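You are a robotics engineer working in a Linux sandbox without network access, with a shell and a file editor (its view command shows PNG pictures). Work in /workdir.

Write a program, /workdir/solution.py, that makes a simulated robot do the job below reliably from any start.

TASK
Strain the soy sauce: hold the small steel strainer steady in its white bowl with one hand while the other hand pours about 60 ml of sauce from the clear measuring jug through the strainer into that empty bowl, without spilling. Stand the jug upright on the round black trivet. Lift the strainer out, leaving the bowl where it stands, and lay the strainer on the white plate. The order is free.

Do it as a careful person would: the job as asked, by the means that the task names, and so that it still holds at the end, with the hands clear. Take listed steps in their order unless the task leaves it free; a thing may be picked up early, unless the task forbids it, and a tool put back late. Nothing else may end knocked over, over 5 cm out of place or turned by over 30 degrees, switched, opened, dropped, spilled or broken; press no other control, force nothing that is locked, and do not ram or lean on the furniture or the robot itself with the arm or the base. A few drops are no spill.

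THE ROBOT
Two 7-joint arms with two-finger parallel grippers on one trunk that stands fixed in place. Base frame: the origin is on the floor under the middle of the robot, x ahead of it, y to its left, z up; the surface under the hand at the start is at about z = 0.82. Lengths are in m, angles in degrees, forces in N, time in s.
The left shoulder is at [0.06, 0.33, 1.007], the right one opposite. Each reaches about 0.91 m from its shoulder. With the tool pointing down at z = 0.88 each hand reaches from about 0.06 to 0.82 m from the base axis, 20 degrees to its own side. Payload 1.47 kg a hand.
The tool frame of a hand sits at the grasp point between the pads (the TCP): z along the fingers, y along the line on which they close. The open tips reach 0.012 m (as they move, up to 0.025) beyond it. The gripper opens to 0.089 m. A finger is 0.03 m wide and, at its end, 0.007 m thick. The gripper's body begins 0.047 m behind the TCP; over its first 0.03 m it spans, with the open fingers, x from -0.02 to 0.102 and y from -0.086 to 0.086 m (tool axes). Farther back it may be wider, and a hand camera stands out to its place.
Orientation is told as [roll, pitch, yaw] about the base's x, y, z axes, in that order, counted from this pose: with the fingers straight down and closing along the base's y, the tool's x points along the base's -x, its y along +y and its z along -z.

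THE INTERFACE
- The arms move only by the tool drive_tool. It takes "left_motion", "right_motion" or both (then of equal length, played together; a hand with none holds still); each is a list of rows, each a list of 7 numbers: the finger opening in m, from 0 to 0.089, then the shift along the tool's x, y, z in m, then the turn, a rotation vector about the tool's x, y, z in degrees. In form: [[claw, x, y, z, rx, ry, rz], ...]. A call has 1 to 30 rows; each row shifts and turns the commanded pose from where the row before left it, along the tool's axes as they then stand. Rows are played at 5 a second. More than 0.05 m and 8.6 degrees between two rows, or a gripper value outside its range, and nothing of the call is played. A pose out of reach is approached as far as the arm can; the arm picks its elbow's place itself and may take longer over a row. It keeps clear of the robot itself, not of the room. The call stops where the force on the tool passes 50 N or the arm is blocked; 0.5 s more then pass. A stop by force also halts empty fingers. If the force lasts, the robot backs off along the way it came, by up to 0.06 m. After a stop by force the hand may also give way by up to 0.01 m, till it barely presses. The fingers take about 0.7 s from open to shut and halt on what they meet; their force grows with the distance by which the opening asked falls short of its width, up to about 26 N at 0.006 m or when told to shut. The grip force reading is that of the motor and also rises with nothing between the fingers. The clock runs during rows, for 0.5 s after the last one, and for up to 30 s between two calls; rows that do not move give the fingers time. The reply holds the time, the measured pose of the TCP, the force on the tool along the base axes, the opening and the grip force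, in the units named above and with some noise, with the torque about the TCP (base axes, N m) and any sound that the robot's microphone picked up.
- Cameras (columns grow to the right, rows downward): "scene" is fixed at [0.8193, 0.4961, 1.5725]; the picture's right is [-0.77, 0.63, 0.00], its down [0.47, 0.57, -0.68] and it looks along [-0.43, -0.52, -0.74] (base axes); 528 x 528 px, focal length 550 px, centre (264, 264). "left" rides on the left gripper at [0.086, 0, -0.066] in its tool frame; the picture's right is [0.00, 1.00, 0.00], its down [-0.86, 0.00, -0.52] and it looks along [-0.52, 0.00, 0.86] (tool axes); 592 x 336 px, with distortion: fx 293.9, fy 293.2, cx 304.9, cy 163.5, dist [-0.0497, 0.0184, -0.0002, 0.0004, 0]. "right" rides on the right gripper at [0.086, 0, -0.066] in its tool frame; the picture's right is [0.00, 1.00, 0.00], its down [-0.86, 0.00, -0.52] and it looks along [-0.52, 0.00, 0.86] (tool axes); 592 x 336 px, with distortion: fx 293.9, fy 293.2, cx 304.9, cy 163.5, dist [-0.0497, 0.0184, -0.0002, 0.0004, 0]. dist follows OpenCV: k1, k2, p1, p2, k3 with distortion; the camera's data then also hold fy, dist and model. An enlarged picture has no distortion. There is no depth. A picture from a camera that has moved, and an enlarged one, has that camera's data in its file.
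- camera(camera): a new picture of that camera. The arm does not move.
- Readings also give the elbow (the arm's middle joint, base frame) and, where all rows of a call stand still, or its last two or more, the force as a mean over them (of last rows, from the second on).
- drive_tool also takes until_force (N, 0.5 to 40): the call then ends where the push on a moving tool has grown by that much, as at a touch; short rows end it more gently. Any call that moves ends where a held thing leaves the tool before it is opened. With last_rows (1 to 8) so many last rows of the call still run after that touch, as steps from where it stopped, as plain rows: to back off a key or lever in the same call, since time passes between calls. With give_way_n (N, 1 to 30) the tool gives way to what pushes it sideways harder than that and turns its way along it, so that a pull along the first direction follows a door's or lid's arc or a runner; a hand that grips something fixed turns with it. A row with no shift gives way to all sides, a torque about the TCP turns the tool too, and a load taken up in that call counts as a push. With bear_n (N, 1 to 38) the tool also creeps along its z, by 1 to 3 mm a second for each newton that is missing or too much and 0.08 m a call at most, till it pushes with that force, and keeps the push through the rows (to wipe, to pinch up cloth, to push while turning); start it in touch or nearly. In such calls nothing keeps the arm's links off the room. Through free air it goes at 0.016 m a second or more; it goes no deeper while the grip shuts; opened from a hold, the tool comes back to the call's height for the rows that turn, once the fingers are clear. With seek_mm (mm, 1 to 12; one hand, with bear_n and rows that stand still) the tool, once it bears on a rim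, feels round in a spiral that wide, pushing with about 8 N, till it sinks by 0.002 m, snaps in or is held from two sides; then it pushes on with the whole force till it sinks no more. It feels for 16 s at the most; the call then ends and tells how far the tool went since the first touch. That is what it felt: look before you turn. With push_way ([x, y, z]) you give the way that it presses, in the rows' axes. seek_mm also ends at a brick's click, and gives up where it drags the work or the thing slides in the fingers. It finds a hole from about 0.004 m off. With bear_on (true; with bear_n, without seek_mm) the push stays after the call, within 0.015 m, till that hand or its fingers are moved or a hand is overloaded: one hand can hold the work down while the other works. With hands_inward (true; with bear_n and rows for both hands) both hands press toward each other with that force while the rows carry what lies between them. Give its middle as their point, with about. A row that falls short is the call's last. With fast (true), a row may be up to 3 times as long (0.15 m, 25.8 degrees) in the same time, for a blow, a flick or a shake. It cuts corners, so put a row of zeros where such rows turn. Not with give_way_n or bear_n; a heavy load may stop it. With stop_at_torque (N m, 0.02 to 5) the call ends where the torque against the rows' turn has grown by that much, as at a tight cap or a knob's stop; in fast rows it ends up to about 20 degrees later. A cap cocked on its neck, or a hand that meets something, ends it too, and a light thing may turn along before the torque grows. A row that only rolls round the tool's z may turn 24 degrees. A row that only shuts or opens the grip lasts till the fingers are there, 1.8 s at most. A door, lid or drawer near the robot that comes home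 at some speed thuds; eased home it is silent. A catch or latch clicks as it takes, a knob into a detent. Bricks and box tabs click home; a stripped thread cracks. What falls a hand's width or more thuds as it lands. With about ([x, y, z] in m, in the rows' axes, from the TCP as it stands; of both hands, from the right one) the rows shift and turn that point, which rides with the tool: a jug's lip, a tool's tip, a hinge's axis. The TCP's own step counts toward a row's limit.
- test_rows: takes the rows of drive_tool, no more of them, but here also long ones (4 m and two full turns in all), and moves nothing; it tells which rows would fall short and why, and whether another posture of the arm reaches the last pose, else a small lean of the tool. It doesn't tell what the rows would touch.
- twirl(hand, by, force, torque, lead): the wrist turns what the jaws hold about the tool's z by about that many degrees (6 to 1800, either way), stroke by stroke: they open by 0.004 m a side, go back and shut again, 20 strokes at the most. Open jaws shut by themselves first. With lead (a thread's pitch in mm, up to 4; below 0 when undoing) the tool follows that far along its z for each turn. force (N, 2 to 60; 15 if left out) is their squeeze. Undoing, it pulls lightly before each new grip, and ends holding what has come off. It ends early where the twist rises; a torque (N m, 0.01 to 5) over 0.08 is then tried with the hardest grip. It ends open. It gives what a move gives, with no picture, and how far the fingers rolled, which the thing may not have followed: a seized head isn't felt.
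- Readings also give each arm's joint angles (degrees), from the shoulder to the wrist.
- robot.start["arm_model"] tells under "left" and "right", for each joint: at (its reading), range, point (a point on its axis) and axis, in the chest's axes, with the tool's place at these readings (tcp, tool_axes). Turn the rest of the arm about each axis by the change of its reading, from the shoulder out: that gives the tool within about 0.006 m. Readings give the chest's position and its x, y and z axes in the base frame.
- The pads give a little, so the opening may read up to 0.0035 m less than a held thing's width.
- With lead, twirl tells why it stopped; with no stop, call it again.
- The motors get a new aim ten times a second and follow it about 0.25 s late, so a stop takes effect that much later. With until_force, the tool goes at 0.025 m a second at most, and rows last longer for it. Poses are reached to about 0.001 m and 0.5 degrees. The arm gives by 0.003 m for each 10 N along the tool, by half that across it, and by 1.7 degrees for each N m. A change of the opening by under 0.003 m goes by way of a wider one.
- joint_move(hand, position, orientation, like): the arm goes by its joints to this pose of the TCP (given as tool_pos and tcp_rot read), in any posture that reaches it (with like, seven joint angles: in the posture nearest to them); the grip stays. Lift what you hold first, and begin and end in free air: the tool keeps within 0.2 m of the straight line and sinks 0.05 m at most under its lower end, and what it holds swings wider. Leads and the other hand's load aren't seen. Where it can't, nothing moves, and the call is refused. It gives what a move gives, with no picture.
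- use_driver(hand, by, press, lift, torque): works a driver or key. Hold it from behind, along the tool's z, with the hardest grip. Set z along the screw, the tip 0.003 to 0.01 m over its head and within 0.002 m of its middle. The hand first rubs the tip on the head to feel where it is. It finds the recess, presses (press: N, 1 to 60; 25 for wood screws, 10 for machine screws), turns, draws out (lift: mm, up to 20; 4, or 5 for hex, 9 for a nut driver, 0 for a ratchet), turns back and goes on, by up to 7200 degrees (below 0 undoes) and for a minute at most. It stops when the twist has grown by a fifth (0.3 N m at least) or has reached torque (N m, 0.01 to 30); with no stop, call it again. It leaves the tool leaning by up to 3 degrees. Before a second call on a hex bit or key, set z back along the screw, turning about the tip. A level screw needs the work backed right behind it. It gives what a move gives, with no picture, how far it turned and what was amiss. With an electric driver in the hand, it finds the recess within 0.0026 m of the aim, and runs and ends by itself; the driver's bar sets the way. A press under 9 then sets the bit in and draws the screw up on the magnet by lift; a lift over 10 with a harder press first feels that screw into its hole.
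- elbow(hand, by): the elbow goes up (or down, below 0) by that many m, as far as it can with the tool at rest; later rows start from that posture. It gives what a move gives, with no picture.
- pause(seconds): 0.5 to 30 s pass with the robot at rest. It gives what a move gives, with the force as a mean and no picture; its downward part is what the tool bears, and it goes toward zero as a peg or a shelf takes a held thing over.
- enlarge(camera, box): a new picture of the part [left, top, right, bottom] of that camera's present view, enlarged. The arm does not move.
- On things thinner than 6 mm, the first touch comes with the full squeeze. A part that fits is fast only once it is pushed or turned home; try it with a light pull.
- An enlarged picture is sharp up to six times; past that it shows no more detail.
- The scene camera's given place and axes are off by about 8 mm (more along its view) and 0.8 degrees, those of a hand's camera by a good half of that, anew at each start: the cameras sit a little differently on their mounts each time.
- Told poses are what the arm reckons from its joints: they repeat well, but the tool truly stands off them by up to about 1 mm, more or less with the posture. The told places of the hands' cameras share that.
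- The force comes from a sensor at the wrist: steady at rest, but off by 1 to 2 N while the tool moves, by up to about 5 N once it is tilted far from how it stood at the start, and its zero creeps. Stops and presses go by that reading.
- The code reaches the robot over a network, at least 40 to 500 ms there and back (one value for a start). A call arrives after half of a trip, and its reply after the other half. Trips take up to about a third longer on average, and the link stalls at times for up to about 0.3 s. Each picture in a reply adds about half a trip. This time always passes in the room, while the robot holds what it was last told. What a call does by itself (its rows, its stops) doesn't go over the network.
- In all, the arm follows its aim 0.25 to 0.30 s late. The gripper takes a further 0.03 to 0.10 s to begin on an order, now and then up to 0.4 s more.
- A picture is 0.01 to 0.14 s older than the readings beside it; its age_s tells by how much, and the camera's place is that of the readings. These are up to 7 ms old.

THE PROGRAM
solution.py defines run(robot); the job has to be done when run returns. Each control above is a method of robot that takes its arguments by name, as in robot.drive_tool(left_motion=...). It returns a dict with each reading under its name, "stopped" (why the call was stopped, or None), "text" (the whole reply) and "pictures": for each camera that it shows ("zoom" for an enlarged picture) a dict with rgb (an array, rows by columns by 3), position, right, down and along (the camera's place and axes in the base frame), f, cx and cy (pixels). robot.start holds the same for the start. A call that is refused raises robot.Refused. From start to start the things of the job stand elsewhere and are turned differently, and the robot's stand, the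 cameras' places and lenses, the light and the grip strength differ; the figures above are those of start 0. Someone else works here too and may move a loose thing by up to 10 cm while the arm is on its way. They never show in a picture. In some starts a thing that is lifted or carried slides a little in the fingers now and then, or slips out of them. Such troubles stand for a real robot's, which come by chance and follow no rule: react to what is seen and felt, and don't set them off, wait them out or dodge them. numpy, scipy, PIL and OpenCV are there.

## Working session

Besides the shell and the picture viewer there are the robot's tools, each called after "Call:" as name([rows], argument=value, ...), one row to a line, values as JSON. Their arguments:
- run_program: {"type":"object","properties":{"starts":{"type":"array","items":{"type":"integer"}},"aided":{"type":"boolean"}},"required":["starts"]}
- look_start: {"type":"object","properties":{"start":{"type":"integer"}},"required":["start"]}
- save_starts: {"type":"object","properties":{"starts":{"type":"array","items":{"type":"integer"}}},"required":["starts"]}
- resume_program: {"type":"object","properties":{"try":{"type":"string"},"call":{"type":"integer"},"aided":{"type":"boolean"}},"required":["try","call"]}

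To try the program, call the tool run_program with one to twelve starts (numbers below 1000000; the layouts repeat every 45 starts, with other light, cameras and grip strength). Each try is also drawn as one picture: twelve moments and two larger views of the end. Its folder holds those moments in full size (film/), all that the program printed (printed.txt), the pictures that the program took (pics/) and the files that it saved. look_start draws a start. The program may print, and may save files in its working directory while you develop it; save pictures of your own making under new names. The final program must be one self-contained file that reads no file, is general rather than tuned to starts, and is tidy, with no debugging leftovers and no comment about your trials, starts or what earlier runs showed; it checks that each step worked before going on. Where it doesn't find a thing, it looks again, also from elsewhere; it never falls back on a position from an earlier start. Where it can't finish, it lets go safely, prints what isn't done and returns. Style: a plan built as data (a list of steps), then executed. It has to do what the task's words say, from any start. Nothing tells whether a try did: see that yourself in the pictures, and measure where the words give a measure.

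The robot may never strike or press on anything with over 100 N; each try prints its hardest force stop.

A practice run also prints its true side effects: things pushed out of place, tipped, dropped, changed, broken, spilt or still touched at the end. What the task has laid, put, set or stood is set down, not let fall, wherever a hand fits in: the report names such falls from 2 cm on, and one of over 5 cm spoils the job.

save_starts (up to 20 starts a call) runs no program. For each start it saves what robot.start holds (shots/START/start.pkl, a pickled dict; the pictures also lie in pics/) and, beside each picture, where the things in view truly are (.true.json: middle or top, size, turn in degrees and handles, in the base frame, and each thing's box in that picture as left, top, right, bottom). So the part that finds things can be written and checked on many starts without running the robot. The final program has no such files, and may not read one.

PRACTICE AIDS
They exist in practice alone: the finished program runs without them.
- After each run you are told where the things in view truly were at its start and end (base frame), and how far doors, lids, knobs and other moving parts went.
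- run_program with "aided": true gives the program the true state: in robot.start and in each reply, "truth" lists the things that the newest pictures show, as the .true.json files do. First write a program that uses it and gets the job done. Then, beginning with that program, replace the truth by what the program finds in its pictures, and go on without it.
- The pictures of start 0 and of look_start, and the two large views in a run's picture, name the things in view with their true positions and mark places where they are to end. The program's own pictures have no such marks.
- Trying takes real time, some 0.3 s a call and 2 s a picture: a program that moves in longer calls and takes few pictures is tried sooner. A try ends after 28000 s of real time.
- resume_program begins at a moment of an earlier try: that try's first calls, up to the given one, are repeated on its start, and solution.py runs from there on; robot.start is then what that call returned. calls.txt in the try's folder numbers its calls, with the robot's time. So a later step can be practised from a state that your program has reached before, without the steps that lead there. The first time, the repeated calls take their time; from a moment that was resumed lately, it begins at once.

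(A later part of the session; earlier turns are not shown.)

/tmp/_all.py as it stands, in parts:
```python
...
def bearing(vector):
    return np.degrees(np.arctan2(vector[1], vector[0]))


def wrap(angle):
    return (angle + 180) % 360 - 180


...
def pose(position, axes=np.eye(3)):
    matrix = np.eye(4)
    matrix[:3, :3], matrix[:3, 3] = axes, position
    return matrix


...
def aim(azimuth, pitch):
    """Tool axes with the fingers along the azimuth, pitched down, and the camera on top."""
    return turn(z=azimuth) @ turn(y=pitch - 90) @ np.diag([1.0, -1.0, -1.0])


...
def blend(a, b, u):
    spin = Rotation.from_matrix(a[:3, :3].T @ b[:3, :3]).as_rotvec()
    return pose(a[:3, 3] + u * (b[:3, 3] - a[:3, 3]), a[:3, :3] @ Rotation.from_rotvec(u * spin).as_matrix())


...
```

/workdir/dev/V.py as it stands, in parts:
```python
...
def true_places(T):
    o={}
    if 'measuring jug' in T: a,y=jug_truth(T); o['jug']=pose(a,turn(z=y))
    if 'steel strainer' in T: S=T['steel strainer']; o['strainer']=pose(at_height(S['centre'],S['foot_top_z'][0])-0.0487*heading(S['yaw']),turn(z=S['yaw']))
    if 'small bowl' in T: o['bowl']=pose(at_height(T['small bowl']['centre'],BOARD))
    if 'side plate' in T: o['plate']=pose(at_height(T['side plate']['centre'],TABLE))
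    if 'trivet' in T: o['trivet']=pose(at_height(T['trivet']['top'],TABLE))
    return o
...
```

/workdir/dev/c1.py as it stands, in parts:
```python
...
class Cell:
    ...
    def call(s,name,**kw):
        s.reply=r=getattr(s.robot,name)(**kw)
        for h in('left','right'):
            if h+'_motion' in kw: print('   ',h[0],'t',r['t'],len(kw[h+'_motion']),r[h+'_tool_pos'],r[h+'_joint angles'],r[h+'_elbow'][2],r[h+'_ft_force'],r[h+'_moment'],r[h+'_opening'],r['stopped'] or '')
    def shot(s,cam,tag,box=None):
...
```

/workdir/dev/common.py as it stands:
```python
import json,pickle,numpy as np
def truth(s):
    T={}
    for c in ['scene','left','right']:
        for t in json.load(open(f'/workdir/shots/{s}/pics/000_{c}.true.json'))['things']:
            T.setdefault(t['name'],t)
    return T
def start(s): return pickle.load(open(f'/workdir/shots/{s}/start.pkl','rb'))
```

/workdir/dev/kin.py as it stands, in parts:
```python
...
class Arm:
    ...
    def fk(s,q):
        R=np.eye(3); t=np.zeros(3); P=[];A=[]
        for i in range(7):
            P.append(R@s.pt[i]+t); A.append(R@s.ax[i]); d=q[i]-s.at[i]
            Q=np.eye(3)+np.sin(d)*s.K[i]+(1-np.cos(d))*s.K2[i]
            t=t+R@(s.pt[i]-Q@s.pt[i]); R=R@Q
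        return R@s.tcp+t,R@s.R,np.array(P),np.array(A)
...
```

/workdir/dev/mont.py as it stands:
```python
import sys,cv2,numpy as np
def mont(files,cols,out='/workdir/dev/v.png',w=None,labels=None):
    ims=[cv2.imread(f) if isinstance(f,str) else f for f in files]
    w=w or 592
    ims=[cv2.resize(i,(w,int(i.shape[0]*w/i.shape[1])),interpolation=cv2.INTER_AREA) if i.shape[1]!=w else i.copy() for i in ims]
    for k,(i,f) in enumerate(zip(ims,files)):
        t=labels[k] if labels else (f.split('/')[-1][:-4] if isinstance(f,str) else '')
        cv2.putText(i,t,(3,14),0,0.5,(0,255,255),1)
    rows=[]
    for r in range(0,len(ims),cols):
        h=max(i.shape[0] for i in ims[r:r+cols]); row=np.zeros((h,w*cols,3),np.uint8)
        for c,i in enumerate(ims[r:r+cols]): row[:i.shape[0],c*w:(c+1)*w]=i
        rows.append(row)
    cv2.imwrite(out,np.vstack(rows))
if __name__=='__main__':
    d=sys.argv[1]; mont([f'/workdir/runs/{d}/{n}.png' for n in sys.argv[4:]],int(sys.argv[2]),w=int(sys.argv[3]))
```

Call:
run_program(starts=[36,35], aided=true)

```text
start 36: the program crashed; ended at 56 s after 31 calls; force stops 0; side effects: jug is still touched; picture: runs/010_start36/film.png
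truly, at the start (base frame, m): steel strainer middle [0.569, 0.005, 0.851], turned -173.0 degrees; measuring jug middle [0.378, 0.204, 0.892], turned 166.0 degrees; small bowl middle [0.618, 0.005, 0.845], turned 91.0 degrees; trivet top [0.592, 0.21, 0.838], turned -90.0 degrees; side plate middle [0.334, -0.226, 0.83], turned -105.0 degrees; trivet middle [0.592, 0.21, 0.829], turned -90.0 degrees; chopping board middle [0.61, -0.065, 0.822], turned 91.0 degrees; teaspoon middle [0.542, -0.345, 0.827], turned 10.0 degrees; wooden spoon middle [0.592, 0.345, 0.828], turned -4.0 degrees
truly, at the end (base frame, m): steel strainer middle [0.569, 0.005, 0.851], turned -173.0 degrees; measuring jug middle [0.326, 0.167, 0.928], turned 151.0 degrees; small bowl middle [0.618, 0.005, 0.845], turned 91.0 degrees; trivet top [0.592, 0.21, 0.838], turned -90.0 degrees; side plate middle [0.334, -0.226, 0.83], turned -105.0 degrees; trivet middle [0.592, 0.21, 0.829], turned -90.0 degrees; aluminium pot middle [0.322, 0.55, 0.876], turned -90.0 degrees; wooden spoon middle [0.592, 0.345, 0.828], turned -4.0 degrees; teaspoon middle [0.542, -0.345, 0.827], turned 10.0 degrees
truly, parts that move: left table drawer slides from 0 (shut) to 320 (open) mm: 0 at the start, 0 to 0 on the way, 0 at the end
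, 0.9419] [15.5, -40.5, 7.4, 155.4, 5.3, 65.0, 4.7] 1.2629 [-0.1, -0.5, 0.2] [0.04, 0.02, 0.0] 0.022 
0.022
    l t 33.0 8 [0.2538, 0.1807, 0.9429] [21.4, -48.2, 14.2, 158.5, 11.2, 69.3, 12.9] 1.2399 [0.2, 0.4, -1.4] [0.05, 0.01, 0.05] 0.022 
    l t 34.7 5 [0.2628, 0.2031, 0.9432] [23.4, -48.9, 7.7, 159.5, 6.1, 69.2, -3.6] 1.2389 [0.3, -0.3, -1.2] [0.01, -0.04, 0.02] 0.022 
    l t 35.9 2 [0.2625, 0.2031, 0.9421] [23.4, -49.2, 7.7, 159.8, 6.1, 68.9, -3.6] 1.238 [-1.1, 0.8, 0.4] [-0.04, -0.04, 0.01] 0.022 
    l t 37.2 1 [0.2625, 0.2032, 0.941] [23.3, -48.6, 7.5, 159.6, 6.2, 69.0, -3.7] 1.24 [0.0, -0.1, 0.3] [0.01, 0.01, 0.0] 0.0496 
    l t 39.3 7 [0.263, 0.203, 1.0717] [22.4, -47.6, 5.8, 137.8, 4.4, 89.8, -3.5] 1.2429 [-0.1, 0.0, -0.1] [-0.01, -0.01, -0.01] 0.0496 
postpinch
    l t 45.8 24 [0.2215, 0.1455, 1.0755] [-7.5, -62.9, 76.0, 132.1, -15.9, 97.2, 99.9] 1.152 [0.2, 0.4, -0.2] [0.03, -0.01, 0.0] 0.0296 
highside
    l t 48.6 7 [0.2214, 0.146, 0.9354] [-16.3, -47.5, 99.2, 137.1, -12.2, 90.2, 126.0] 1.1989 [0.4, 0.4, -0.3] [0.03, 0.0, 0.03] 0.0296 
preside
      truth {'name': 'measuring jug', 'centre': [0.326, 0.167, 0.892], 'size': [0.173, 0.12, 0.145], 'yaw': 150.0, 'tilt': 0, 'foot_top_z': [0.82, 0.965], 'handles': [[0.256, 0.206, 0.9]]}
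    l t 51.9 11 [0.2509, 0.1963, 0.923] [-13.7, -47.0, 94.8, 147.6, -14.4, 81.6, 126.7] 1.2039 [0.4, 0.1, -0.1] [0.02, 0.01, 0.05] 0.0296 
side
    l t 53.5 1 [0.2508, 0.1959, 0.9237] [-13.4, -47.4, 94.7, 147.6, -14.3, 81.4, 127.3] 1.2021 [0.7, 0.0, 2.6] [-0.25, -0.48, 0.03] 0.0099 
gripped
      truth {'name': 'measuring jug', 'centre': [0.327, 0.166, 0.893], 'size': [0.173, 0.12, 0.145], 'yaw': 151.0, 'tilt': 0, 'foot_top_z': [0.82, 0.966], 'handles': [[0.257, 0.206, 0.901]]}
    l t 56.1 8 [0.2509, 0.1962, 0.9624] [-7.7, -46.4, 86.3, 147.0, -18.2, 85.9, 123.1] 1.212 [0.5, 0.2, -3.4] [0.14, 0.27, 0.07] 0.0099 
lifted
      truth {'name': 'measuring jug', 'centre': [0.326, 0.167, 0.928], 'size': [0.173, 0.12, 0.145], 'yaw': 151.0, 'tilt': 2, 'foot_top_z': [0.852, 1.005], 'handles': [[0.256, 0.207, 0.939]]}
Traceback (most recent call last):
  File "solution.py", line 480, in run
    tv=np.array(c.T['trivet']['top']); yt=max(100,122+L.outward(tv))
                ~~~~~~~~~~~~~^^^^^^^
KeyError: 'top'

start 35: the program crashed; ended at 65 s after 32 calls; force stops 0; side effects: jug is still touched; picture: runs/010_start35/film.png
truly, at the start (base frame, m): steel strainer middle [0.737, 0.108, 0.851], turned -173.0 degrees; measuring jug middle [0.484, 0.116, 0.892], turned 12.0 degrees; small bowl middle [0.786, 0.108, 0.845], turned 91.0 degrees; trivet top [0.76, 0.313, 0.838], turned -90.0 degrees; side plate middle [0.495, -0.248, 0.83], turned 161.0 degrees
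truly, at the end (base frame, m): steel strainer middle [0.737, 0.108, 0.851], turned -173.0 degrees; measuring jug middle [0.494, 0.223, 0.93], turned 149.0 degrees; small bowl middle [0.786, 0.108, 0.845], turned 91.0 degrees; trivet top [0.76, 0.313, 0.838], turned -90.0 degrees; side plate middle [0.495, -0.248, 0.83], turned 161.0 degrees; trivet middle [0.76, 0.313, 0.829], turned -90.0 degrees; aluminium pot middle [0.49, 0.653, 0.876], turned -90.0 degrees; wooden spoon middle [0.76, 0.448, 0.828], turned -4.0 degrees; chopping board middle [0.778, 0.038, 0.822], turned 91.0 degrees
, 103.9, 4.4, 62.9, -149.1] 1.2789 [0.2, 0.9, 0.0] [0.05, 0.03, -0.03] 0.0221 
0.0221
    l t 38.5 12 [0.5913, 0.237, 0.9443] [27.2, 15.1, -19.2, 102.7, 5.6, 63.1, -161.8] 1.2769 [0.4, -0.8, -0.5] [-0.03, 0.09, 0.1] 0.0221 
    l t 44.9 29 [0.4313, 0.2618, 0.9443] [28.0, -17.0, -16.5, 137.6, -5.7, 58.7, -14.9] 1.302 [0.1, -0.6, -0.4] [-0.09, -0.01, -0.08] 0.0221 
    l t 46.0 2 [0.4307, 0.2619, 0.9426] [28.0, -17.0, -16.5, 137.9, -5.7, 58.4, -14.8] 1.302 [-1.3, 0.6, 1.6] [-0.1, -0.05, -0.04] 0.0221 
    l t 47.1 1 [0.4307, 0.2619, 0.9426] [28.0, -17.0, -16.4, 137.9, -5.7, 58.5, -14.8] 1.302 [0.1, 0.1, 0.1] [0.0, 0.01, 0.0] 0.0496 
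    l t 49.2 7 [0.4313, 0.2619, 1.0723] [27.5, -20.5, -14.0, 119.5, -5.1, 80.4, -14.8] 1.299 [0.2, -0.2, 0.0] [0.03, 0.03, 0.0] 0.0496 
postpinch
    l t 54.9 24 [0.3898, 0.2052, 1.0759] [-30.2, -57.8, 72.9, 138.1, -26.2, 68.0, 99.7] 1.1759 [-0.2, 1.3, 1.1] [-0.11, 0.11, -0.13] 0.0296 
highside
    l t 57.3 7 [0.3896, 0.2055, 0.936] [-39.7, -59.0, 95.0, 143.0, -18.3, 59.6, 114.7] 1.1542 [0.4, 1.3, 1.1] [-0.1, 0.11, -0.05] 0.0296 
preside
      truth {'name': 'measuring jug', 'centre': [0.494, 0.224, 0.892], 'size': [0.173, 0.12, 0.145], 'yaw': 149.0, 'tilt': 0, 'foot_top_z': [0.82, 0.965], 'handles': [[0.425, 0.265, 0.9]]}
    l t 60.5 11 [0.42, 0.2557, 0.923] [-46.2, -60.7, 94.7, 148.4, -21.2, 48.1, 115.8] 1.1471 [0.1, 1.3, 0.9] [-0.08, 0.1, -0.09] 0.0296 
side
    l t 61.8 1 [0.42, 0.2553, 0.9238] [-46.0, -61.0, 94.6, 148.6, -21.0, 47.9, 116.5] 1.1448 [0.2, 1.2, 3.4] [-0.33, -0.39, -0.08] 0.0101 
gripped
      truth {'name': 'measuring jug', 'centre': [0.495, 0.223, 0.893], 'size': [0.173, 0.12, 0.145], 'yaw': 149.0, 'tilt': 0, 'foot_top_z': [0.82, 0.966], 'handles': [[0.426, 0.264, 0.901]]}
    l t 64.3 8 [0.4202, 0.2554, 0.9633] [-42.1, -59.2, 87.1, 148.3, -24.0, 50.9, 111.8] 1.1591 [0.1, 1.3, -2.1] [0.02, 0.37, -0.09] 0.0101 
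lifted
      truth {'name': 'measuring jug', 'centre': [0.494, 0.223, 0.93], 'size': [0.173, 0.12, 0.145], 'yaw': 149.0, 'tilt': 2, 'foot_top_z': [0.854, 1.006], 'handles': [[0.426, 0.264, 0.94]]}
Traceback (most recent call last):
  File "solution.py", line 480, in run
    tv=np.array(c.T['trivet']['top']); yt=max(100,122+L.outward(tv))
                ~~~~~~~~~~~~~^^^^^^^
KeyError: 'top'
```

```bash
cd /workdir/dev; sed -i "s/np.array(c.T\['trivet'\]\['top'\])/at_height(c.T['trivet'].get('top',c.T['trivet'].get('centre')),TRIVET)/g; s/r\[h+'_elbow'\]\[2\]/r[h+'_elbow']/" c1.py; sed -i "s/at_height(T\['trivet'\]\['top'\],TABLE)/at_height(T['trivet'].get('top',T['trivet'].get('centre')),TABLE)/" V.py; cat ../src/[a-d]_*.py c1.py > ../solution.py
```

```text
(no output)
```

Call:
run_program(starts=[36,35], aided=true)

```text
start 36: the program ran to its end; ended at 190 s after 113 calls; force stops 0; side effects: none; picture: runs/011_start36/film.png
truly, at the start (base frame, m): steel strainer middle [0.569, 0.005, 0.851], turned -173.0 degrees; measuring jug middle [0.378, 0.204, 0.892], turned 166.0 degrees; small bowl middle [0.618, 0.005, 0.845], turned 91.0 degrees; trivet top [0.592, 0.21, 0.838], turned -90.0 degrees; side plate middle [0.334, -0.226, 0.83], turned -105.0 degrees; trivet middle [0.592, 0.21, 0.829], turned -90.0 degrees; chopping board middle [0.61, -0.065, 0.822], turned 91.0 degrees; teaspoon middle [0.542, -0.345, 0.827], turned 10.0 degrees; wooden spoon middle [0.592, 0.345, 0.828], turned -4.0 degrees
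truly, at the end (base frame, m): steel strainer middle [0.328, -0.207, 0.849], turned 110.0 degrees; measuring jug middle [0.588, 0.22, 0.91], turned 108.0 degrees; small bowl middle [0.618, 0.005, 0.845], turned 91.0 degrees; trivet top [0.592, 0.21, 0.838], turned -90.0 degrees; side plate middle [0.334, -0.226, 0.83], turned -105.0 degrees; chopping board middle [0.61, -0.065, 0.822], turned 91.0 degrees; trivet middle [0.592, 0.21, 0.829], turned -90.0 degrees; wooden spoon middle [0.592, 0.345, 0.828], turned -4.0 degrees; green bowl middle [0.887, -0.055, 0.841], turned -90.0 degrees; teaspoon middle [0.542, -0.345, 0.827], turned 10.0 degrees; salt jar middle [0.907, -0.2, 0.855], turned -80.0 degrees
truly, parts that move: left table drawer slides from 0 (shut) to 320 (open) mm: 0 at the start, 0 to 0 on the way, 0 at the end; kitchen scale tare button slides from 0 (shut) to 2 (open) mm: -0 at the start, -0 to -0 on the way, -0 at the end; dial turns from 0 (shut) to 355 (open) degrees: 0 at the start, 0 to 0 on the way, 0 at the end
.0, -0.1] [0.01, -0.03, -0.01] 0.0304 
off
    l t 164.9 7 [0.4958, 0.2746, 1.0954] [-52.2, -66.7, 48.6, 159.4, -56.8, -17.7, 99.6] [-0.065, 0.104, 1.1549] [-0.3, 0.1, -0.3] [0.0, -0.05, -0.03] 0.0304 
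    l t 167.1 7 [0.4734, 0.1686, 1.1288] [2.1, -34.4, 27.3, 136.5, -32.5, 42.9, 67.0] [-0.0681, 0.3099, 1.2751] [-0.4, -0.1, -0.2] [0.01, -0.06, 0.0] 0.0304 
jugend
      truth {'name': 'measuring jug', 'centre': [0.588, 0.22, 0.91], 'size': [0.173, 0.12, 0.145], 'yaw': 108.0, 'tilt': 0, 'foot_top_z': [0.838, 0.983], 'handles': [[0.563, 0.297, 0.918]]}
    l t 169.3 6 [0.4534, 0.3068, 1.1336] [4.2, -48.2, 6.5, 149.5, -32.2, 36.6, 49.0] [-0.1239, 0.337, 1.241] [-0.2, -0.5, -0.2] [0.05, -0.03, 0.04] 0.0304 
    r t 172.7 13 [0.491, -0.0038, 0.9345] [-17.4, 6.1, 66.0, 138.2, -117.6, 46.7, 139.3] [0.124, -0.2999, 1.296] [-0.3, -0.7, 0.0] [0.05, 0.07, 0.08] 0.0293 
slift
      truth {'name': 'steel strainer', 'centre': [0.569, 0.006, 0.909], 'size': [0.203, 0.081, 0.046], 'yaw': -173.0, 'tilt': 0, 'foot_top_z': [0.886, 0.932]}
plate az -70
    r t 178.1 22 [0.302, -0.1346, 0.9309] [12.2, 22.9, 62.0, 123.7, -46.6, 113.9, 164.5] [0.1841, -0.2561, 1.267] [-0.3, 0.2, -0.2] [0.07, -0.01, 0.03] 0.0293 
overplate
      truth {'name': 'steel strainer', 'centre': [0.329, -0.208, 0.905], 'size': [0.203, 0.081, 0.046], 'yaw': 110.0, 'tilt': 0, 'foot_top_z': [0.882, 0.928]}
    r t 181.2 10 [0.3015, -0.1335, 0.8751] [16.5, 32.0, 56.9, 124.0, -50.2, 111.6, 171.8] [0.22, -0.2368, 1.24] [0.0, -0.1, 0.4] [0.11, 0.02, 0.03] 0.0293 
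laid
      truth {'name': 'steel strainer', 'centre': [0.328, -0.207, 0.849], 'size': [0.203, 0.081, 0.046], 'yaw': 110.0, 'tilt': 0, 'foot_top_z': [0.826, 0.873]}
    r t 182.7 1 [0.3015, -0.1336, 0.8752] [16.5, 32.0, 57.0, 124.0, -50.2, 111.5, 171.8] [0.219, -0.2369, 1.2401] [-0.3, 0.0, 0.6] [0.1, 0.0, 0.05] 0.0548 
    r t 184.4 5 [0.301, -0.1345, 0.975] [8.6, 15.4, 65.7, 122.4, -44.1, 115.5, 157.6] [0.15, -0.2679, 1.2839] [0.0, -0.4, 0.2] [0.07, -0.01, 0.03] 0.0548 
    r t 186.2 5 [0.296, -0.1164, 1.0518] [-0.4, -15.3, 62.4, 118.6, -25.6, 101.6, 129.2] [0.006, -0.2828, 1.296] [-0.2, -0.4, 0.4] [0.09, -0.01, 0.05] 0.0548 
plateend
      truth {'name': 'steel strainer', 'centre': [0.328, -0.207, 0.849], 'size': [0.203, 0.081, 0.046], 'yaw': 110.0, 'tilt': 0, 'foot_top_z': [0.826, 0.872]}
    l t 189.8 13 [0.5415, 0.005, 0.9826] [-4.9, 5.6, 45.9, 122.3, -68.3, 34.3, 92.4] [0.1279, 0.298, 1.2949] [-0.7, -0.3, -0.2] [0.02, -0.08, 0.03] 0.0304 
bowlend

start 35: the program crashed; ended at 78 s after 37 calls; force stops 0; side effects: jug is still touched; picture: runs/011_start35/film.png
truly, at the start (base frame, m): steel strainer middle [0.737, 0.108, 0.851], turned -173.0 degrees; measuring jug middle [0.484, 0.116, 0.892], turned 12.0 degrees; small bowl middle [0.786, 0.108, 0.845], turned 91.0 degrees; trivet top [0.76, 0.313, 0.838], turned -90.0 degrees; side plate middle [0.495, -0.248, 0.83], turned 161.0 degrees
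truly, at the end (base frame, m): steel strainer middle [0.737, 0.108, 0.851], turned -173.0 degrees; measuring jug middle [0.754, 0.325, 0.928], turned 120.0 degrees; small bowl middle [0.786, 0.108, 0.845], turned 91.0 degrees; trivet top [0.76, 0.313, 0.838], turned -90.0 degrees; side plate middle [0.495, -0.248, 0.83], turned 161.0 degrees; trivet middle [0.76, 0.313, 0.829], turned -90.0 degrees; wooden spoon middle [0.76, 0.448, 0.828], turned -4.0 degrees; sauce ladle middle [0.77, 0.523, 0.85], turned 7.0 degrees; chopping board middle [0.778, 0.038, 0.822], turned 91.0 degrees; pot lid middle [0.725, 0.723, 0.838], turned -90.0 degrees; teaspoon middle [0.71, -0.242, 0.827], turned 10.0 degrees; dial middle [1.065, 0.48, 0.868], turned to 0.0 degrees (shut 0.0, open 355.0); kitchen scale tare button middle [0.933, 0.672, 0.839], slid to -0.0 (shut 0.0, open 0.002); kitchen timer middle [1.065, 0.48, 0.837], turned -100.0 degrees; pestle middle [1.075, 0.32, 0.839], turned -66.0 degrees; mortar middle [1.055, 0.19, 0.865], turned -90.0 degrees
truly, parts that move: dial turns from 0 (shut) to 355 (open) degrees: 0 at the start, 0 to 0 on the way, 0 at the end; kitchen scale tare button slides from 0 (shut) to 2 (open) mm: -0 at the start, -0 to -0 on the way, -0 at the end
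.2, 0.7] [-0.05, 0.08, -0.1] 0.0296 
side
    l t 61.8 1 [0.4188, 0.2549, 0.9246] [-45.6, -60.3, 94.3, 148.6, -21.7, 48.2, 116.7] [-0.0819, 0.1101, 1.1491] [1.0, 0.8, 3.0] [-0.35, -0.42, -0.09] 0.0105 
gripped
      truth {'name': 'measuring jug', 'centre': [0.495, 0.223, 0.893], 'size': [0.173, 0.12, 0.145], 'yaw': 149.0, 'tilt': 0, 'foot_top_z': [0.82, 0.965], 'handles': [[0.426, 0.264, 0.9]]}
    l t 64.3 8 [0.4189, 0.2552, 0.9632] [-41.7, -59.5, 87.1, 148.5, -23.7, 50.9, 111.4] [-0.0931, 0.1239, 1.1579] [0.2, 1.3, -2.2] [0.02, 0.38, -0.08] 0.0101 
lifted
      truth {'name': 'measuring jug', 'centre': [0.493, 0.224, 0.929], 'size': [0.173, 0.12, 0.145], 'yaw': 149.0, 'tilt': 2, 'foot_top_z': [0.853, 1.005], 'handles': [[0.425, 0.265, 0.939]]}
    l t 69.7 22 [0.7032, 0.3876, 0.9628] [-112.1, -86.7, 85.4, 125.4, -33.4, -30.2, 115.4] [0.218, 0.079, 1.0281] [0.0, 1.0, -2.7] [0.25, 0.28, -0.13] 0.0101 
hover
      truth {'name': 'measuring jug', 'centre': [0.754, 0.324, 0.928], 'size': [0.173, 0.12, 0.145], 'yaw': 120.0, 'tilt': 2, 'foot_top_z': [0.852, 1.004], 'handles': [[0.713, 0.393, 0.938]]}
    r t 74.7 20 [0.6383, 0.0968, 1.0368] [-82.9, -48.4, 110.0, 101.7, 22.0, 8.4, 29.5] [0.0808, -0.095, 1.1881] [-2.0, 0.1, -0.6] [0.02, -0.23, 0.01] 0.0548 
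shigh
    r t 77.6 6 [0.6398, 0.096, 0.9706] [-90.2, -48.1, 113.0, 102.1, -50.8, -0.7, 99.6] [0.1089, -0.0981, 1.1871] [-1.5, -0.6, -0.8] [0.05, -0.2, 0.04] 0.0548 
Traceback (most recent call last):
  File "solution.py", line 486, in run
    R.move(shifted(P@pose([0,0,-0.02]),0.04*UP)); c.shot('right','spre'); R.move(P,0.05); R.grip(0); R.load=np.linalg.inv(sg)
    ~~~~~~^^^^^^^^^^^^^^^^^^^^^^^^^^^^^^^^^^^^^^
  File "solution.py", line 374, in move
    self.glide(lambda u: blend(start, goal, u), speed, spin, **options)
    ~~~~~~~~~~^^^^^^^^^^^^^^^^^^^^^^^^^^^^^^^^^^^^^^^^^^^^^^^^^^^^^^^^^
  File "solution.py", line 370, in glide
    self.follow([joined(0.5 - 0.5 * np.cos(np.pi * (k + 1) / count)) for k in range(count)], **options)
    ~~~~~~~~~~~^^^^^^^^^^^^^^^^^^^^^^^^^^^^^^^^^^^^^^^^^^^^^^^^^^^^^^^^^^^^^^^^^^^^^^^^^^^^^^^^^^^^^^^^
  File "solution.py", line 359, in follow
    raise Setback(f"the {self.side} arm fell short of its goal")
<run_path>.Setback: the right arm fell short of its goal
```

```bash
cd /workdir/runs; sed -n '/^lifted/,$p' 011_start36/printed.txt | cut -c1-200
```

```text
lifted
      truth {'name': 'measuring jug', 'centre': [0.326, 0.167, 0.929], 'size': [0.173, 0.12, 0.145], 'yaw': 150.0, 'tilt': 2, 'foot_top_z': [0.853, 1.005], 'handles': [[0.256, 0.206, 0.939]]}
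    l t 62.0 23 [0.5499, 0.2939, 0.9618] [-79.7, -90.1, 83.5, 158.9, -27.1, -41.8, 107.6] [0.0589, 0.032, 1.012] [0.0, 0.2, -3.7] [0.29, 0.12, -0.01] 0.0099 
hover
      truth {'name': 'measuring jug', 'centre': [0.589, 0.222, 0.93], 'size': [0.173, 0.12, 0.145], 'yaw': 111.0, 'tilt': 4, 'foot_top_z': [0.851, 1.009], 'handles': [[0.561, 0.297, 0.94]]}
    r t 66.1 15 [0.4711, -0.0064, 1.0359] [-31.6, -44.1, 74.8, 144.5, 13.4, 1.9, 37.0] [-0.0791, -0.185, 1.2272] [-0.1, -0.3, 0.4] [0.03, 0.04, 0.03] 0.0548 
shigh
    r t 70.1 6 [0.4728, -0.0064, 0.9232] [-17.2, 4.7, 67.7, 141.1, -117.2, 48.1, 142.0] [0.1161, -0.2971, 1.297] [-0.1, 0.6, -0.2] [-0.01, -0.04, -0.07] 0.0548 
spre
    r t 73.1 10 [0.491, -0.0041, 0.8762] [-10.6, 21.6, 60.9, 139.4, -126.7, 61.1, 142.1] [0.198, -0.3091, 1.27] [0.0, 0.0, 0.2] [0.01, 0.02, -0.02] 0.0548 
    r t 74.4 1 [0.4909, -0.0042, 0.8763] [-10.6, 21.5, 60.9, 139.4, -126.8, 61.1, 142.1] [0.198, -0.3091, 1.27] [-0.2, -0.2, 0.5] [0.02, 0.02, 0.02] 0.0293 
sgrip
empty
      truth {'name': 'steel strainer', 'centre': [0.569, 0.005, 0.851], 'size': [0.203, 0.081, 0.046], 'yaw': -173.0, 'tilt': 0, 'foot_top_z': [0.828, 0.874]}
    l t 77.0 6 [0.5427, 0.2411, 0.9601] [-71.6, -89.6, 83.5, 158.3, -28.8, -37.3, 109.6] [0.017, 0.036, 1.0151] [0.1, 0.5, -3.5] [0.27, 0.08, -0.06] 0.0099 
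    l t 82.7 25 [0.6055, 0.1391, 1.0335] [-79.0, -95.6, 69.9, 134.4, -54.4, -34.2, 78.3] [0.0519, 0.033, 0.9958] [-0.1, 0.4, -3.4] [0.03, 0.01, -0.06] 0.0096 
t58
t58r
      truth {'name': 'measuring jug', 'centre': [0.619, 0.124, 0.95], 'size': [0.173, 0.12, 0.145], 'yaw': 94.0, 'tilt': 60, 'foot_top_z': [0.838, 1.062], 'handles': [[0.616, 0.157, 1.023]]}
    l t 86.3 11 [0.6057, 0.1258, 1.0322] [-77.8, -96.7, 69.9, 132.0, -59.0, -31.2, 78.5] [0.046, 0.0331, 0.991] [0.0, 0.3, -3.6] [0.0, -0.01, -0.04] 0.0096 
64 [-0.2, 0.4, -3.7] [0.0, -0.02, -0.07]
p64
    l t 92.0 5 [0.6052, 0.1217, 1.0303] [-77.1, -97.1, 70.3, 131.5, -59.9, -29.9, 78.0] [0.043, 0.0329, 0.989] [0.1, 0.2, -3.7] [0.0, -0.02, -0.02] 0.0096 
66 [0.1, 0.0, -3.5] [0.0, 0.01, 0.0]
p66
    l t 97.8 5 [0.6054, 0.1163, 1.0295] [-76.6, -96.2, 70.7, 130.4, -61.9, -28.2, 77.8] [0.04, 0.0329, 0.992] [-0.2, 0.0, -3.5] [-0.01, -0.01, 0.0] 0.0096 
68 [-0.2, 0.2, -3.2] [-0.01, 0.0, -0.03]
p68
    l t 103.1 3 [0.6056, 0.1149, 1.0317] [-76.5, -95.9, 70.6, 129.9, -62.8, -27.7, 77.3] [0.039, 0.033, 0.9939] [0.0, 0.1, -3.3] [-0.01, -0.01, 0.0] 0.0096 
69 [-0.1, 0.2, -3.0] [-0.02, 0.01, -0.02]
p69
    l t 108.4 3 [0.6056, 0.1119, 1.033] [-76.1, -95.0, 70.8, 129.3, -64.2, -26.6, 77.2] [0.038, 0.0331, 0.999] [0.1, 0.0, -3.0] [-0.03, 0.0, 0.01] 0.0096 
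70 [0.1, 0.0, -2.9] [-0.03, 0.0, 0.01]
p70
    l t 113.8 3 [0.6048, 0.1097, 1.0349] [-75.7, -94.8, 70.7, 129.0, -65.2, -25.8, 76.9] [0.0351, 0.033, 1.0] [-0.3, -0.2, -3.1] [-0.01, -0.03, 0.02] 0.0096 
71 [-0.1, 0.2, -2.8] [-0.02, 0.01, -0.02]
p71
    l t 119.1 3 [0.6052, 0.1067, 1.0369] [-75.4, -93.7, 70.9, 128.2, -66.6, -24.7, 76.8] [0.0341, 0.033, 1.0048] [-0.3, 0.2, -2.9] [-0.03, 0.0, -0.03] 0.0096 
72 [-0.3, 0.3, -2.5] [-0.03, 0.03, -0.05]
p72
t72
      truth {'name': 'measuring jug', 'centre': [0.618, 0.112, 0.952], 'size': [0.173, 0.12, 0.145], 'yaw': 97.0, 'tilt': 74, 'foot_top_z': [0.847, 1.056], 'handles': [[0.616, 0.127, 1.031]]}
    l t 125.8 8 [0.6054, 0.1355, 1.034] [-78.5, -95.8, 69.8, 133.6, -56.2, -33.0, 78.3] [0.05, 0.0329, 0.996] [-0.2, -0.1, -2.8] [0.02, -0.01, 0.01] 0.0096 
pend
    l t 134.7 26 [0.5425, 0.241, 0.9602] [-71.9, -89.7, 83.2, 158.3, -29.3, -38.0, 109.6] [0.019, 0.0349, 1.015] [0.0, 0.1, -3.0] [0.23, 0.03, 0.01] 0.0099 
back
backr
backs
    l t 137.6 6 [0.5494, 0.2943, 0.9627] [-79.8, -90.4, 82.9, 158.8, -28.1, -42.0, 108.4] [0.0591, 0.0319, 1.011] [-0.1, -0.1, -2.6] [0.21, 0.08, 0.02] 0.0099 
hover2
hover2r
      truth {'name': 'measuring jug', 'centre': [0.589, 0.222, 0.931], 'size': [0.173, 0.12, 0.145], 'yaw': 111.0, 'tilt': 4, 'foot_top_z': [0.852, 1.009], 'handles': [[0.56, 0.297, 0.941]]}
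    l t 139.5 3 [0.5498, 0.2942, 0.9558] [-79.8, -91.3, 84.3, 158.8, -26.8, -42.2, 108.8] [0.0601, 0.032, 1.0051] [-0.3, -0.1, -2.4] [0.2, 0.1, 0.0] 0.0099 
16 [-0.3, -0.1, -2.7] [0.21, 0.07, 0.01]
    l t 142.0 2 [0.5488, 0.2942, 0.9538] [-79.7, -91.7, 84.8, 159.0, -26.3, -42.2, 108.9] [0.059, 0.0319, 1.003] [-0.2, 0.1, -2.6] [0.2, 0.09, -0.01] 0.0099 
13 [-0.3, 0.4, -2.6] [0.19, 0.08, -0.06]
    l t 144.4 2 [0.5491, 0.2944, 0.9501] [-79.7, -92.1, 85.6, 159.0, -25.6, -42.3, 109.1] [0.059, 0.0318, 0.9999] [-0.2, 0.3, -2.5] [0.19, 0.09, -0.05] 0.0099 
10 [-0.1, 0.2, -2.6] [0.19, 0.09, -0.02]
    l t 146.8 2 [0.5493, 0.2945, 0.947] [-79.8, -92.5, 86.2, 159.0, -25.0, -42.4, 109.3] [0.0589, 0.0318, 0.998] [-0.3, 0.0, -2.7] [0.2, 0.06, -0.02] 0.0099 
7 [-0.4, 0.1, -2.7] [0.2, 0.06, -0.04]
    l t 149.3 2 [0.5494, 0.2932, 0.9451] [-79.5, -92.9, 86.9, 159.0, -24.3, -42.2, 109.8] [0.0579, 0.033, 0.9951] [-0.5, 0.5, -1.2] [0.06, -0.06, -0.05] 0.0099 
4 [-0.6, 0.3, -0.9] [0.03, -0.09, -0.04]
    l t 151.7 2 [0.5488, 0.2943, 0.943] [-79.5, -93.5, 87.6, 159.3, -23.0, -42.5, 110.3] [0.058, 0.0332, 0.9908] [-1.5, 1.0, 3.0] [-0.18, -0.24, -0.05] 0.0096 
1 [-1.2, 0.9, 2.7] [-0.17, -0.27, -0.02]
    l t 154.1 2 [0.5485, 0.2948, 0.9416] [-79.4, -94.1, 88.3, 159.4, -22.0, -42.5, 110.7] [0.0581, 0.0329, 0.9881] [-2.2, 1.3, 5.1] [-0.27, -0.43, -0.04] 0.0099 
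-2 [-2.0, 1.2, 5.0] [-0.26, -0.45, -0.01]
    l t 156.7 3 [0.5502, 0.2939, 0.9391] [-79.8, -93.5, 88.4, 158.9, -22.3, -42.3, 110.4] [0.0601, 0.033, 0.99] [-1.8, 1.0, 9.2] [-0.61, -0.58, 0.01] 0.0099 
-5 [-0.6, 0.9, 9.4] [-0.67, -0.52, -0.01]
down
      truth {'name': 'measuring jug', 'centre': [0.588, 0.22, 0.91], 'size': [0.173, 0.12, 0.145], 'yaw': 108.0, 'tilt': 0, 'foot_top_z': [0.838, 0.983], 'handles': [[0.562, 0.296, 0.918]]}
    l t 160.4 1 [0.5505, 0.2938, 0.9395] [-79.8, -92.9, 88.4, 158.9, -22.2, -42.2, 110.3] [0.06, 0.033, 0.994] [-0.3, -0.2, -0.1] [0.01, -0.03, 0.01] 0.0304 
    l t 162.5 7 [0.4951, 0.2745, 0.9452] [-63.5, -91.3, 85.7, 168.1, -28.1, -35.2, 113.0] [-0.0239, 0.044, 1.004] [-0.3, 0.0, -0.1] [0.01, -0.03, -0.01] 0.0304 
off
    l t 164.9 7 [0.4958, 0.2746, 1.0954] [-52.2, -66.7, 48.6, 159.4, -56.8, -17.7, 99.6] [-0.065, 0.104, 1.1549] [-0.3, 0.1, -0.3] [0.0, -0.05, -0.03] 0.0304 
    l t 167.1 7 [0.4734, 0.1686, 1.1288] [2.1, -34.4, 27.3, 136.5, -32.5, 42.9, 67.0] [-0.0681, 0.3099, 1.2751] [-0.4, -0.1, -0.2] [0.01, -0.06, 0.0] 0.0304 
jugend
      truth {'name': 'measuring jug', 'centre': [0.588, 0.22, 0.91], 'size': [0.173, 0.12, 0.145], 'yaw': 108.0, 'tilt': 0, 'foot_top_z': [0.838, 0.983], 'handles': [[0.563, 0.297, 0.918]]}
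    l t 169.3 6 [0.4534, 0.3068, 1.1336] [4.2, -48.2, 6.5, 149.5, -32.2, 36.6, 49.0] [-0.1239, 0.337, 1.241] [-0.2, -0.5, -0.2] [0.05, -0.03, 0.04] 0.0304 
    r t 172.7 13 [0.491, -0.0038, 0.9345] [-17.4, 6.1, 66.0, 138.2, -117.6, 46.7, 139.3] [0.124, -0.2999, 1.296] [-0.3, -0.7, 0.0] [0.05, 0.07, 0.08] 0.0293 
slift
      truth {'name': 'steel strainer', 'centre': [0.569, 0.006, 0.909], 'size': [0.203, 0.081, 0.046], 'yaw': -173.0, 'tilt': 0, 'foot_top_z': [0.886, 0.932]}
plate az -70
    r t 178.1 22 [0.302, -0.1346, 0.9309] [12.2, 22.9, 62.0, 123.7, -46.6, 113.9, 164.5] [0.1841, -0.2561, 1.267] [-0.3, 0.2, -0.2] [0.07, -0.01, 0.03] 0.0293 
overplate
      truth {'name': 'steel strainer', 'centre': [0.329, -0.208, 0.905], 'size': [0.203, 0.081, 0.046], 'yaw': 110.0, 'tilt': 0, 'foot_top_z': [0.882, 0.928]}
    r t 181.2 10 [0.3015, -0.1335, 0.8751] [16.5, 32.0, 56.9, 124.0, -50.2, 111.6, 171.8] [0.22, -0.2368, 1.24] [0.0, -0.1, 0.4] [0.11, 0.02, 0.03] 0.0293 
laid
      truth {'name': 'steel strainer', 'centre': [0.328, -0.207, 0.849], 'size': [0.203, 0.081, 0.046], 'yaw': 110.0, 'tilt': 0, 'foot_top_z': [0.826, 0.873]}
    r t 182.7 1 [0.3015, -0.1336, 0.8752] [16.5, 32.0, 57.0, 124.0, -50.2, 111.5, 171.8] [0.219, -0.2369, 1.2401] [-0.3, 0.0, 0.6] [0.1, 0.0, 0.05] 0.0548 
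    r t 184.4 5 [0.301, -0.1345, 0.975] [8.6, 15.4, 65.7, 122.4, -44.1, 115.5, 157.6] [0.15, -0.2679, 1.2839] [0.0, -0.4, 0.2] [0.07, -0.01, 0.03] 0.0548 
    r t 186.2 5 [0.296, -0.1164, 1.0518] [-0.4, -15.3, 62.4, 118.6, -25.6, 101.6, 129.2] [0.006, -0.2828, 1.296] [-0.2, -0.4, 0.4] [0.09, -0.01, 0.05] 0.0548 
plateend
      truth {'name': 'steel strainer', 'centre': [0.328, -0.207, 0.849], 'size': [0.203, 0.081, 0.046], 'yaw': 110.0, 'tilt': 0, 'foot_top_z': [0.826, 0.872]}
    l t 189.8 13 [0.5415, 0.005, 0.9826] [-4.9, 5.6, 45.9, 122.3, -68.3, 34.3, 92.4] [0.1279, 0.298, 1.2949] [-0.7, -0.3, -0.2] [0.02, -0.08, 0.03] 0.0304 
bowlend
```

```bash
cd /workdir/dev; cat > pol.py <<'EOF'
from V import *
from kin import Arm
def track(A,q,poses,mode,sub=2):
    q=np.radians(q); prev=pose(*A.fk(q)[:2])
    for P in poses:
        for k in range(sub):
            G=blend(prev,P,(k+1)/sub)
            for it in range(4):
                tp,tR,Pp,Ax=A.fk(q); e=np.r_[G[:3,3]-tp,0.3*Rotation.from_matrix(G[:3,:3]@tR.T).as_rotvec()]
                J=np.r_[np.cross(Ax,tp-Pp).T,0.3*Ax.T]; W=mode(A,q,J,e); Jw=J*W
                q=q+Jw.T@np.linalg.solve(Jw@J.T+1e-5*np.eye(6),e)
        prev=P
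    return np.degrees(q)
plain=lambda A,q,J,e:np.ones(7)
def cases():
    def swing(A,q,pos,az,pitch,a0=None):
        p,R=A.fk(np.radians(q))[:2]; s=np.array([*p,bearing(R[:,1])+90 if a0 is None else a0,np.degrees(np.arctan2(-R[2,2],R[2,0]))]); s[3]=az+wrap(s[3]-az) if a0 is None else a0; c=np.array([*pos,az,pitch])-s
        return [pose((s+u*c)[:3],aim(*(s+u*c)[3:])) for u in np.linspace(0,1,25)[1:]]
    def line(A,q,q2):
        a=pose(*A.fk(np.radians(q))[:2]); b=pose(*A.fk(np.radians(q2))[:2]); return [blend(a,b,u) for u in np.linspace(0,1,25)[1:]]
    L=Arm(start(35),'left'); R=Arm(start(35),'right')
    q=[27.5,-20.5,-14,119.5,-5.1,80.4,-14.8]; yield L,q,swing(L,q,[0.3898,0.2052,1.0759],60,12),[-30.2,-57.8,72.9,138.1,-26.2,68,99.7]
    q=[22.4,-47.6,5.8,137.8,4.4,89.8,-3.5]; yield L,q,swing(L,q,[0.2215,0.1455,1.0755],60,12),[-7.5,-62.9,76.0,132.1,-15.9,97.2,99.9]
    for A,q,q2 in [(L,[-30.2,-57.8,72.9,138.1,-26.2,68,99.7],[-39.7,-59.0,95.0,143.0,-18.3,59.6,114.7]),(L,[-41.7,-59.5,87.1,148.5,-23.7,50.9,111.4],[-112.1,-86.7,85.4,125.4,-33.4,-30.2,115.4]),
        (R,[-17.4,6.1,66.0,138.2,-117.6,46.7,139.3],[12.2,22.9,62.0,123.7,-46.6,113.9,164.5]),(R,[12.2,22.9,62.0,123.7,-46.6,113.9,164.5],[16.5,32.0,56.9,124.0,-50.2,111.6,171.8]),(L,[27.2,15.1,-19.2,102.7,5.6,63.1,-161.8],[28.0,-17.0,-16.5,137.6,-5.7,58.7,-14.9]),(L,[64.9,22.0,1.8,118.6,-44.0,108.0,153.8],[61.1,17.4,-0.4,128.2,-48.0,101.4,154.5])]:
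        yield A,q,line(A,q,q2),q2
if __name__=='__main__':
  for A,q,P,q2 in cases(): print(np.round(track(A,q,P,plain)),np.round(q2))
EOF
python3 pol.py; head -30 ../runs/011_start35/printed.txt | cut -c1-150
```

```text
[-31. -59.  73. 138. -25.  68.  99.] [-30. -58.  73. 138. -26.  68. 100.]
[-17. -96.  72. 133.   3.  94.  73.] [ -8. -63.  76. 132. -16.  97. 100.]
[-40. -59.  95. 143. -19.  60. 115.] [-40. -59.  95. 143. -18.  60. 115.]
[-112.  -87.   86.  125.  -33.  -30.  115.] [-112.  -87.   85.  125.  -33.  -30.  115.]
[ 12.  23.  63. 124. -47. 114. 165.] [ 12.  23.  62. 124. -47. 114. 164.]
[ 17.  32.  57. 124. -50. 112. 172.] [ 16.  32.  57. 124. -50. 112. 172.]
[ 28. -17. -16. 138.  -6.  59. -15.] [ 28. -17. -16. 138.  -6.  59. -15.]
[ 61.  17.  -1. 128. -48. 101. 154.] [ 61.  17.  -0. 128. -48. 101. 154.]
    r t 6.7 30 [0.35, -0.3601, 1.1931] [-15.2, -56.8, -1.4, 134.2, 14.8, 73.0, -29.0] [-0.149, -0.2741, 1.2109] [-1.0, -0.5, -0.3] [0.07, -0.14, 0.02]
    r t 8.7 6 [0.3471, -0.3805, 1.1945] [-21.8, -60.1, 1.8, 136.8, 14.2, 69.6, -21.3] [-0.1511, -0.244, 1.199] [-0.9, -0.3, -0.4] [0.04, -0.14, 0.03] 
r0
    l t 15.6 30 [0.3738, 0.1417, 1.212] [18.6, -43.5, 11.8, 125.2, -1.7, 65.0, 17.9] [-0.0989, 0.372, 1.255] [0.4, 0.1, -0.3] [0.02, 0.03, -0.03] 0.08
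    l t 17.5 6 [0.3752, 0.1393, 1.2138] [12.2, -43.6, 19.0, 124.1, -4.6, 65.8, 30.9] [-0.106, 0.3479, 1.253] [0.1, 0.4, -0.2] [-0.02, 0.02, -0.05] 0.0
l1
    l t 20.0 7 [0.5348, 0.1194, 1.1387] [-3.0, -23.4, 28.1, 129.7, -20.5, 28.0, 41.9] [-0.0129, 0.3009, 1.294] [0.9, 0.3, -0.6] [0.03, 0.05, -0.05] 0.
l2
    l t 22.1 6 [0.4118, 0.1123, 1.0818] [11.3, -36.4, 24.0, 139.5, -5.7, 46.4, 37.2] [-0.0769, 0.336, 1.2711] [0.6, 0.0, 0.4] [0.03, 0.12, -0.02] 0.08
top
    l t 29.1 30 [0.5514, 0.131, 1.044] [33.6, 11.3, -13.3, 90.5, 3.3, 79.6, -142.4] [0.156, 0.2809, 1.2842] [0.2, 0.0, 0.3] [0.02, 0.04, 0.0] 0.05 
    l t 30.7 4 [0.5557, 0.1314, 1.0422] [33.2, 11.1, -12.8, 91.2, 2.6, 78.0, -147.9] [0.156, 0.2808, 1.285] [0.4, 0.1, -0.2] [-0.01, 0.04, 0.01] 0.05 
prepinch
      truth {'name': 'measuring jug', 'centre': [0.484, 0.116, 0.892], 'size': [0.173, 0.12, 0.145], 'yaw': 12.0, 'tilt': 0, 'foot_top_z': [0.82, 0.96
    l t 33.8 11 [0.5557, 0.1318, 0.942] [36.1, 13.9, -15.8, 104.4, 4.3, 62.4, -149.2] [0.1652, 0.271, 1.2789] [0.2, 0.1, 0.0] [0.0, 0.03, -0.01] 0.05 
pinch
    l t 35.3 1 [0.5558, 0.1317, 0.9423] [36.1, 13.9, -15.8, 104.3, 4.2, 62.4, -149.1] [0.1652, 0.271, 1.2789] [0.3, 0.1, 0.2] [0.02, 0.02, 0.02] 0.022
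0.0221
    l t 38.4 12 [0.5915, 0.2362, 0.9442] [26.8, 15.1, -18.8, 102.7, 5.5, 63.1, -161.6] [0.1781, 0.2889, 1.2771] [-0.3, -0.7, -0.6] [0.03, -0.03, 0.05]
    l t 44.9 29 [0.4313, 0.2618, 0.9446] [27.3, -16.8, -16.0, 137.4, -5.1, 59.0, -15.5] [0.0341, 0.36, 1.3019] [0.3, -0.9, -0.4] [-0.08, -0.08, -0.08]
    l t 46.1 2 [0.4307, 0.2619, 0.9429] [27.3, -16.9, -15.9, 137.7, -5.3, 58.7, -15.4] [0.0341, 0.36, 1.3019] [0.3, -0.3, -0.1] [0.03, -0.05, -0.02] 0
    l t 47.2 1 [0.4309, 0.2619, 0.9425] [27.3, -16.9, -15.9, 137.8, -5.3, 58.5, -15.3] [0.0341, 0.36, 1.3019] [0.0, 0.0, -0.1] [0.01, 0.01, 0.0] 0.049
    l t 49.3 7 [0.4311, 0.2618, 1.0726] [26.9, -20.5, -13.6, 119.5, -4.7, 80.4, -15.2] [0.017, 0.366, 1.299] [0.3, 0.1, 0.1] [-0.02, 0.05, -0.01] 0.04
postpinch
    l t 55.0 24 [0.3887, 0.2054, 1.0763] [-29.6, -58.0, 72.4, 138.4, -25.9, 67.8, 99.1] [-0.1241, 0.1682, 1.1761] [0.1, 1.1, 1.1] [-0.1, 0.11, -0.09] 
highside
    l t 57.3 7 [0.3887, 0.2051, 0.9358] [-39.4, -59.1, 94.8, 143.1, -18.1, 59.6, 114.2] [-0.1031, 0.129, 1.154] [0.4, 1.1, 1.0] [-0.1, 0.11, -0.03] 0.
preside
      truth {'name': 'measuring jug', 'centre': [0.493, 0.224, 0.892], 'size': [0.173, 0.12, 0.145], 'yaw': 149.0, 'tilt': 0, 'foot_top_z': [0.82, 0.9
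    l t 60.5 11 [0.4189, 0.255, 0.924] [-45.8, -60.0, 94.4, 148.4, -21.9, 48.5, 116.0] [-0.081, 0.1101, 1.1501] [-0.1, 1.2, 0.7] [-0.05, 0.08, -0.1] 0
```

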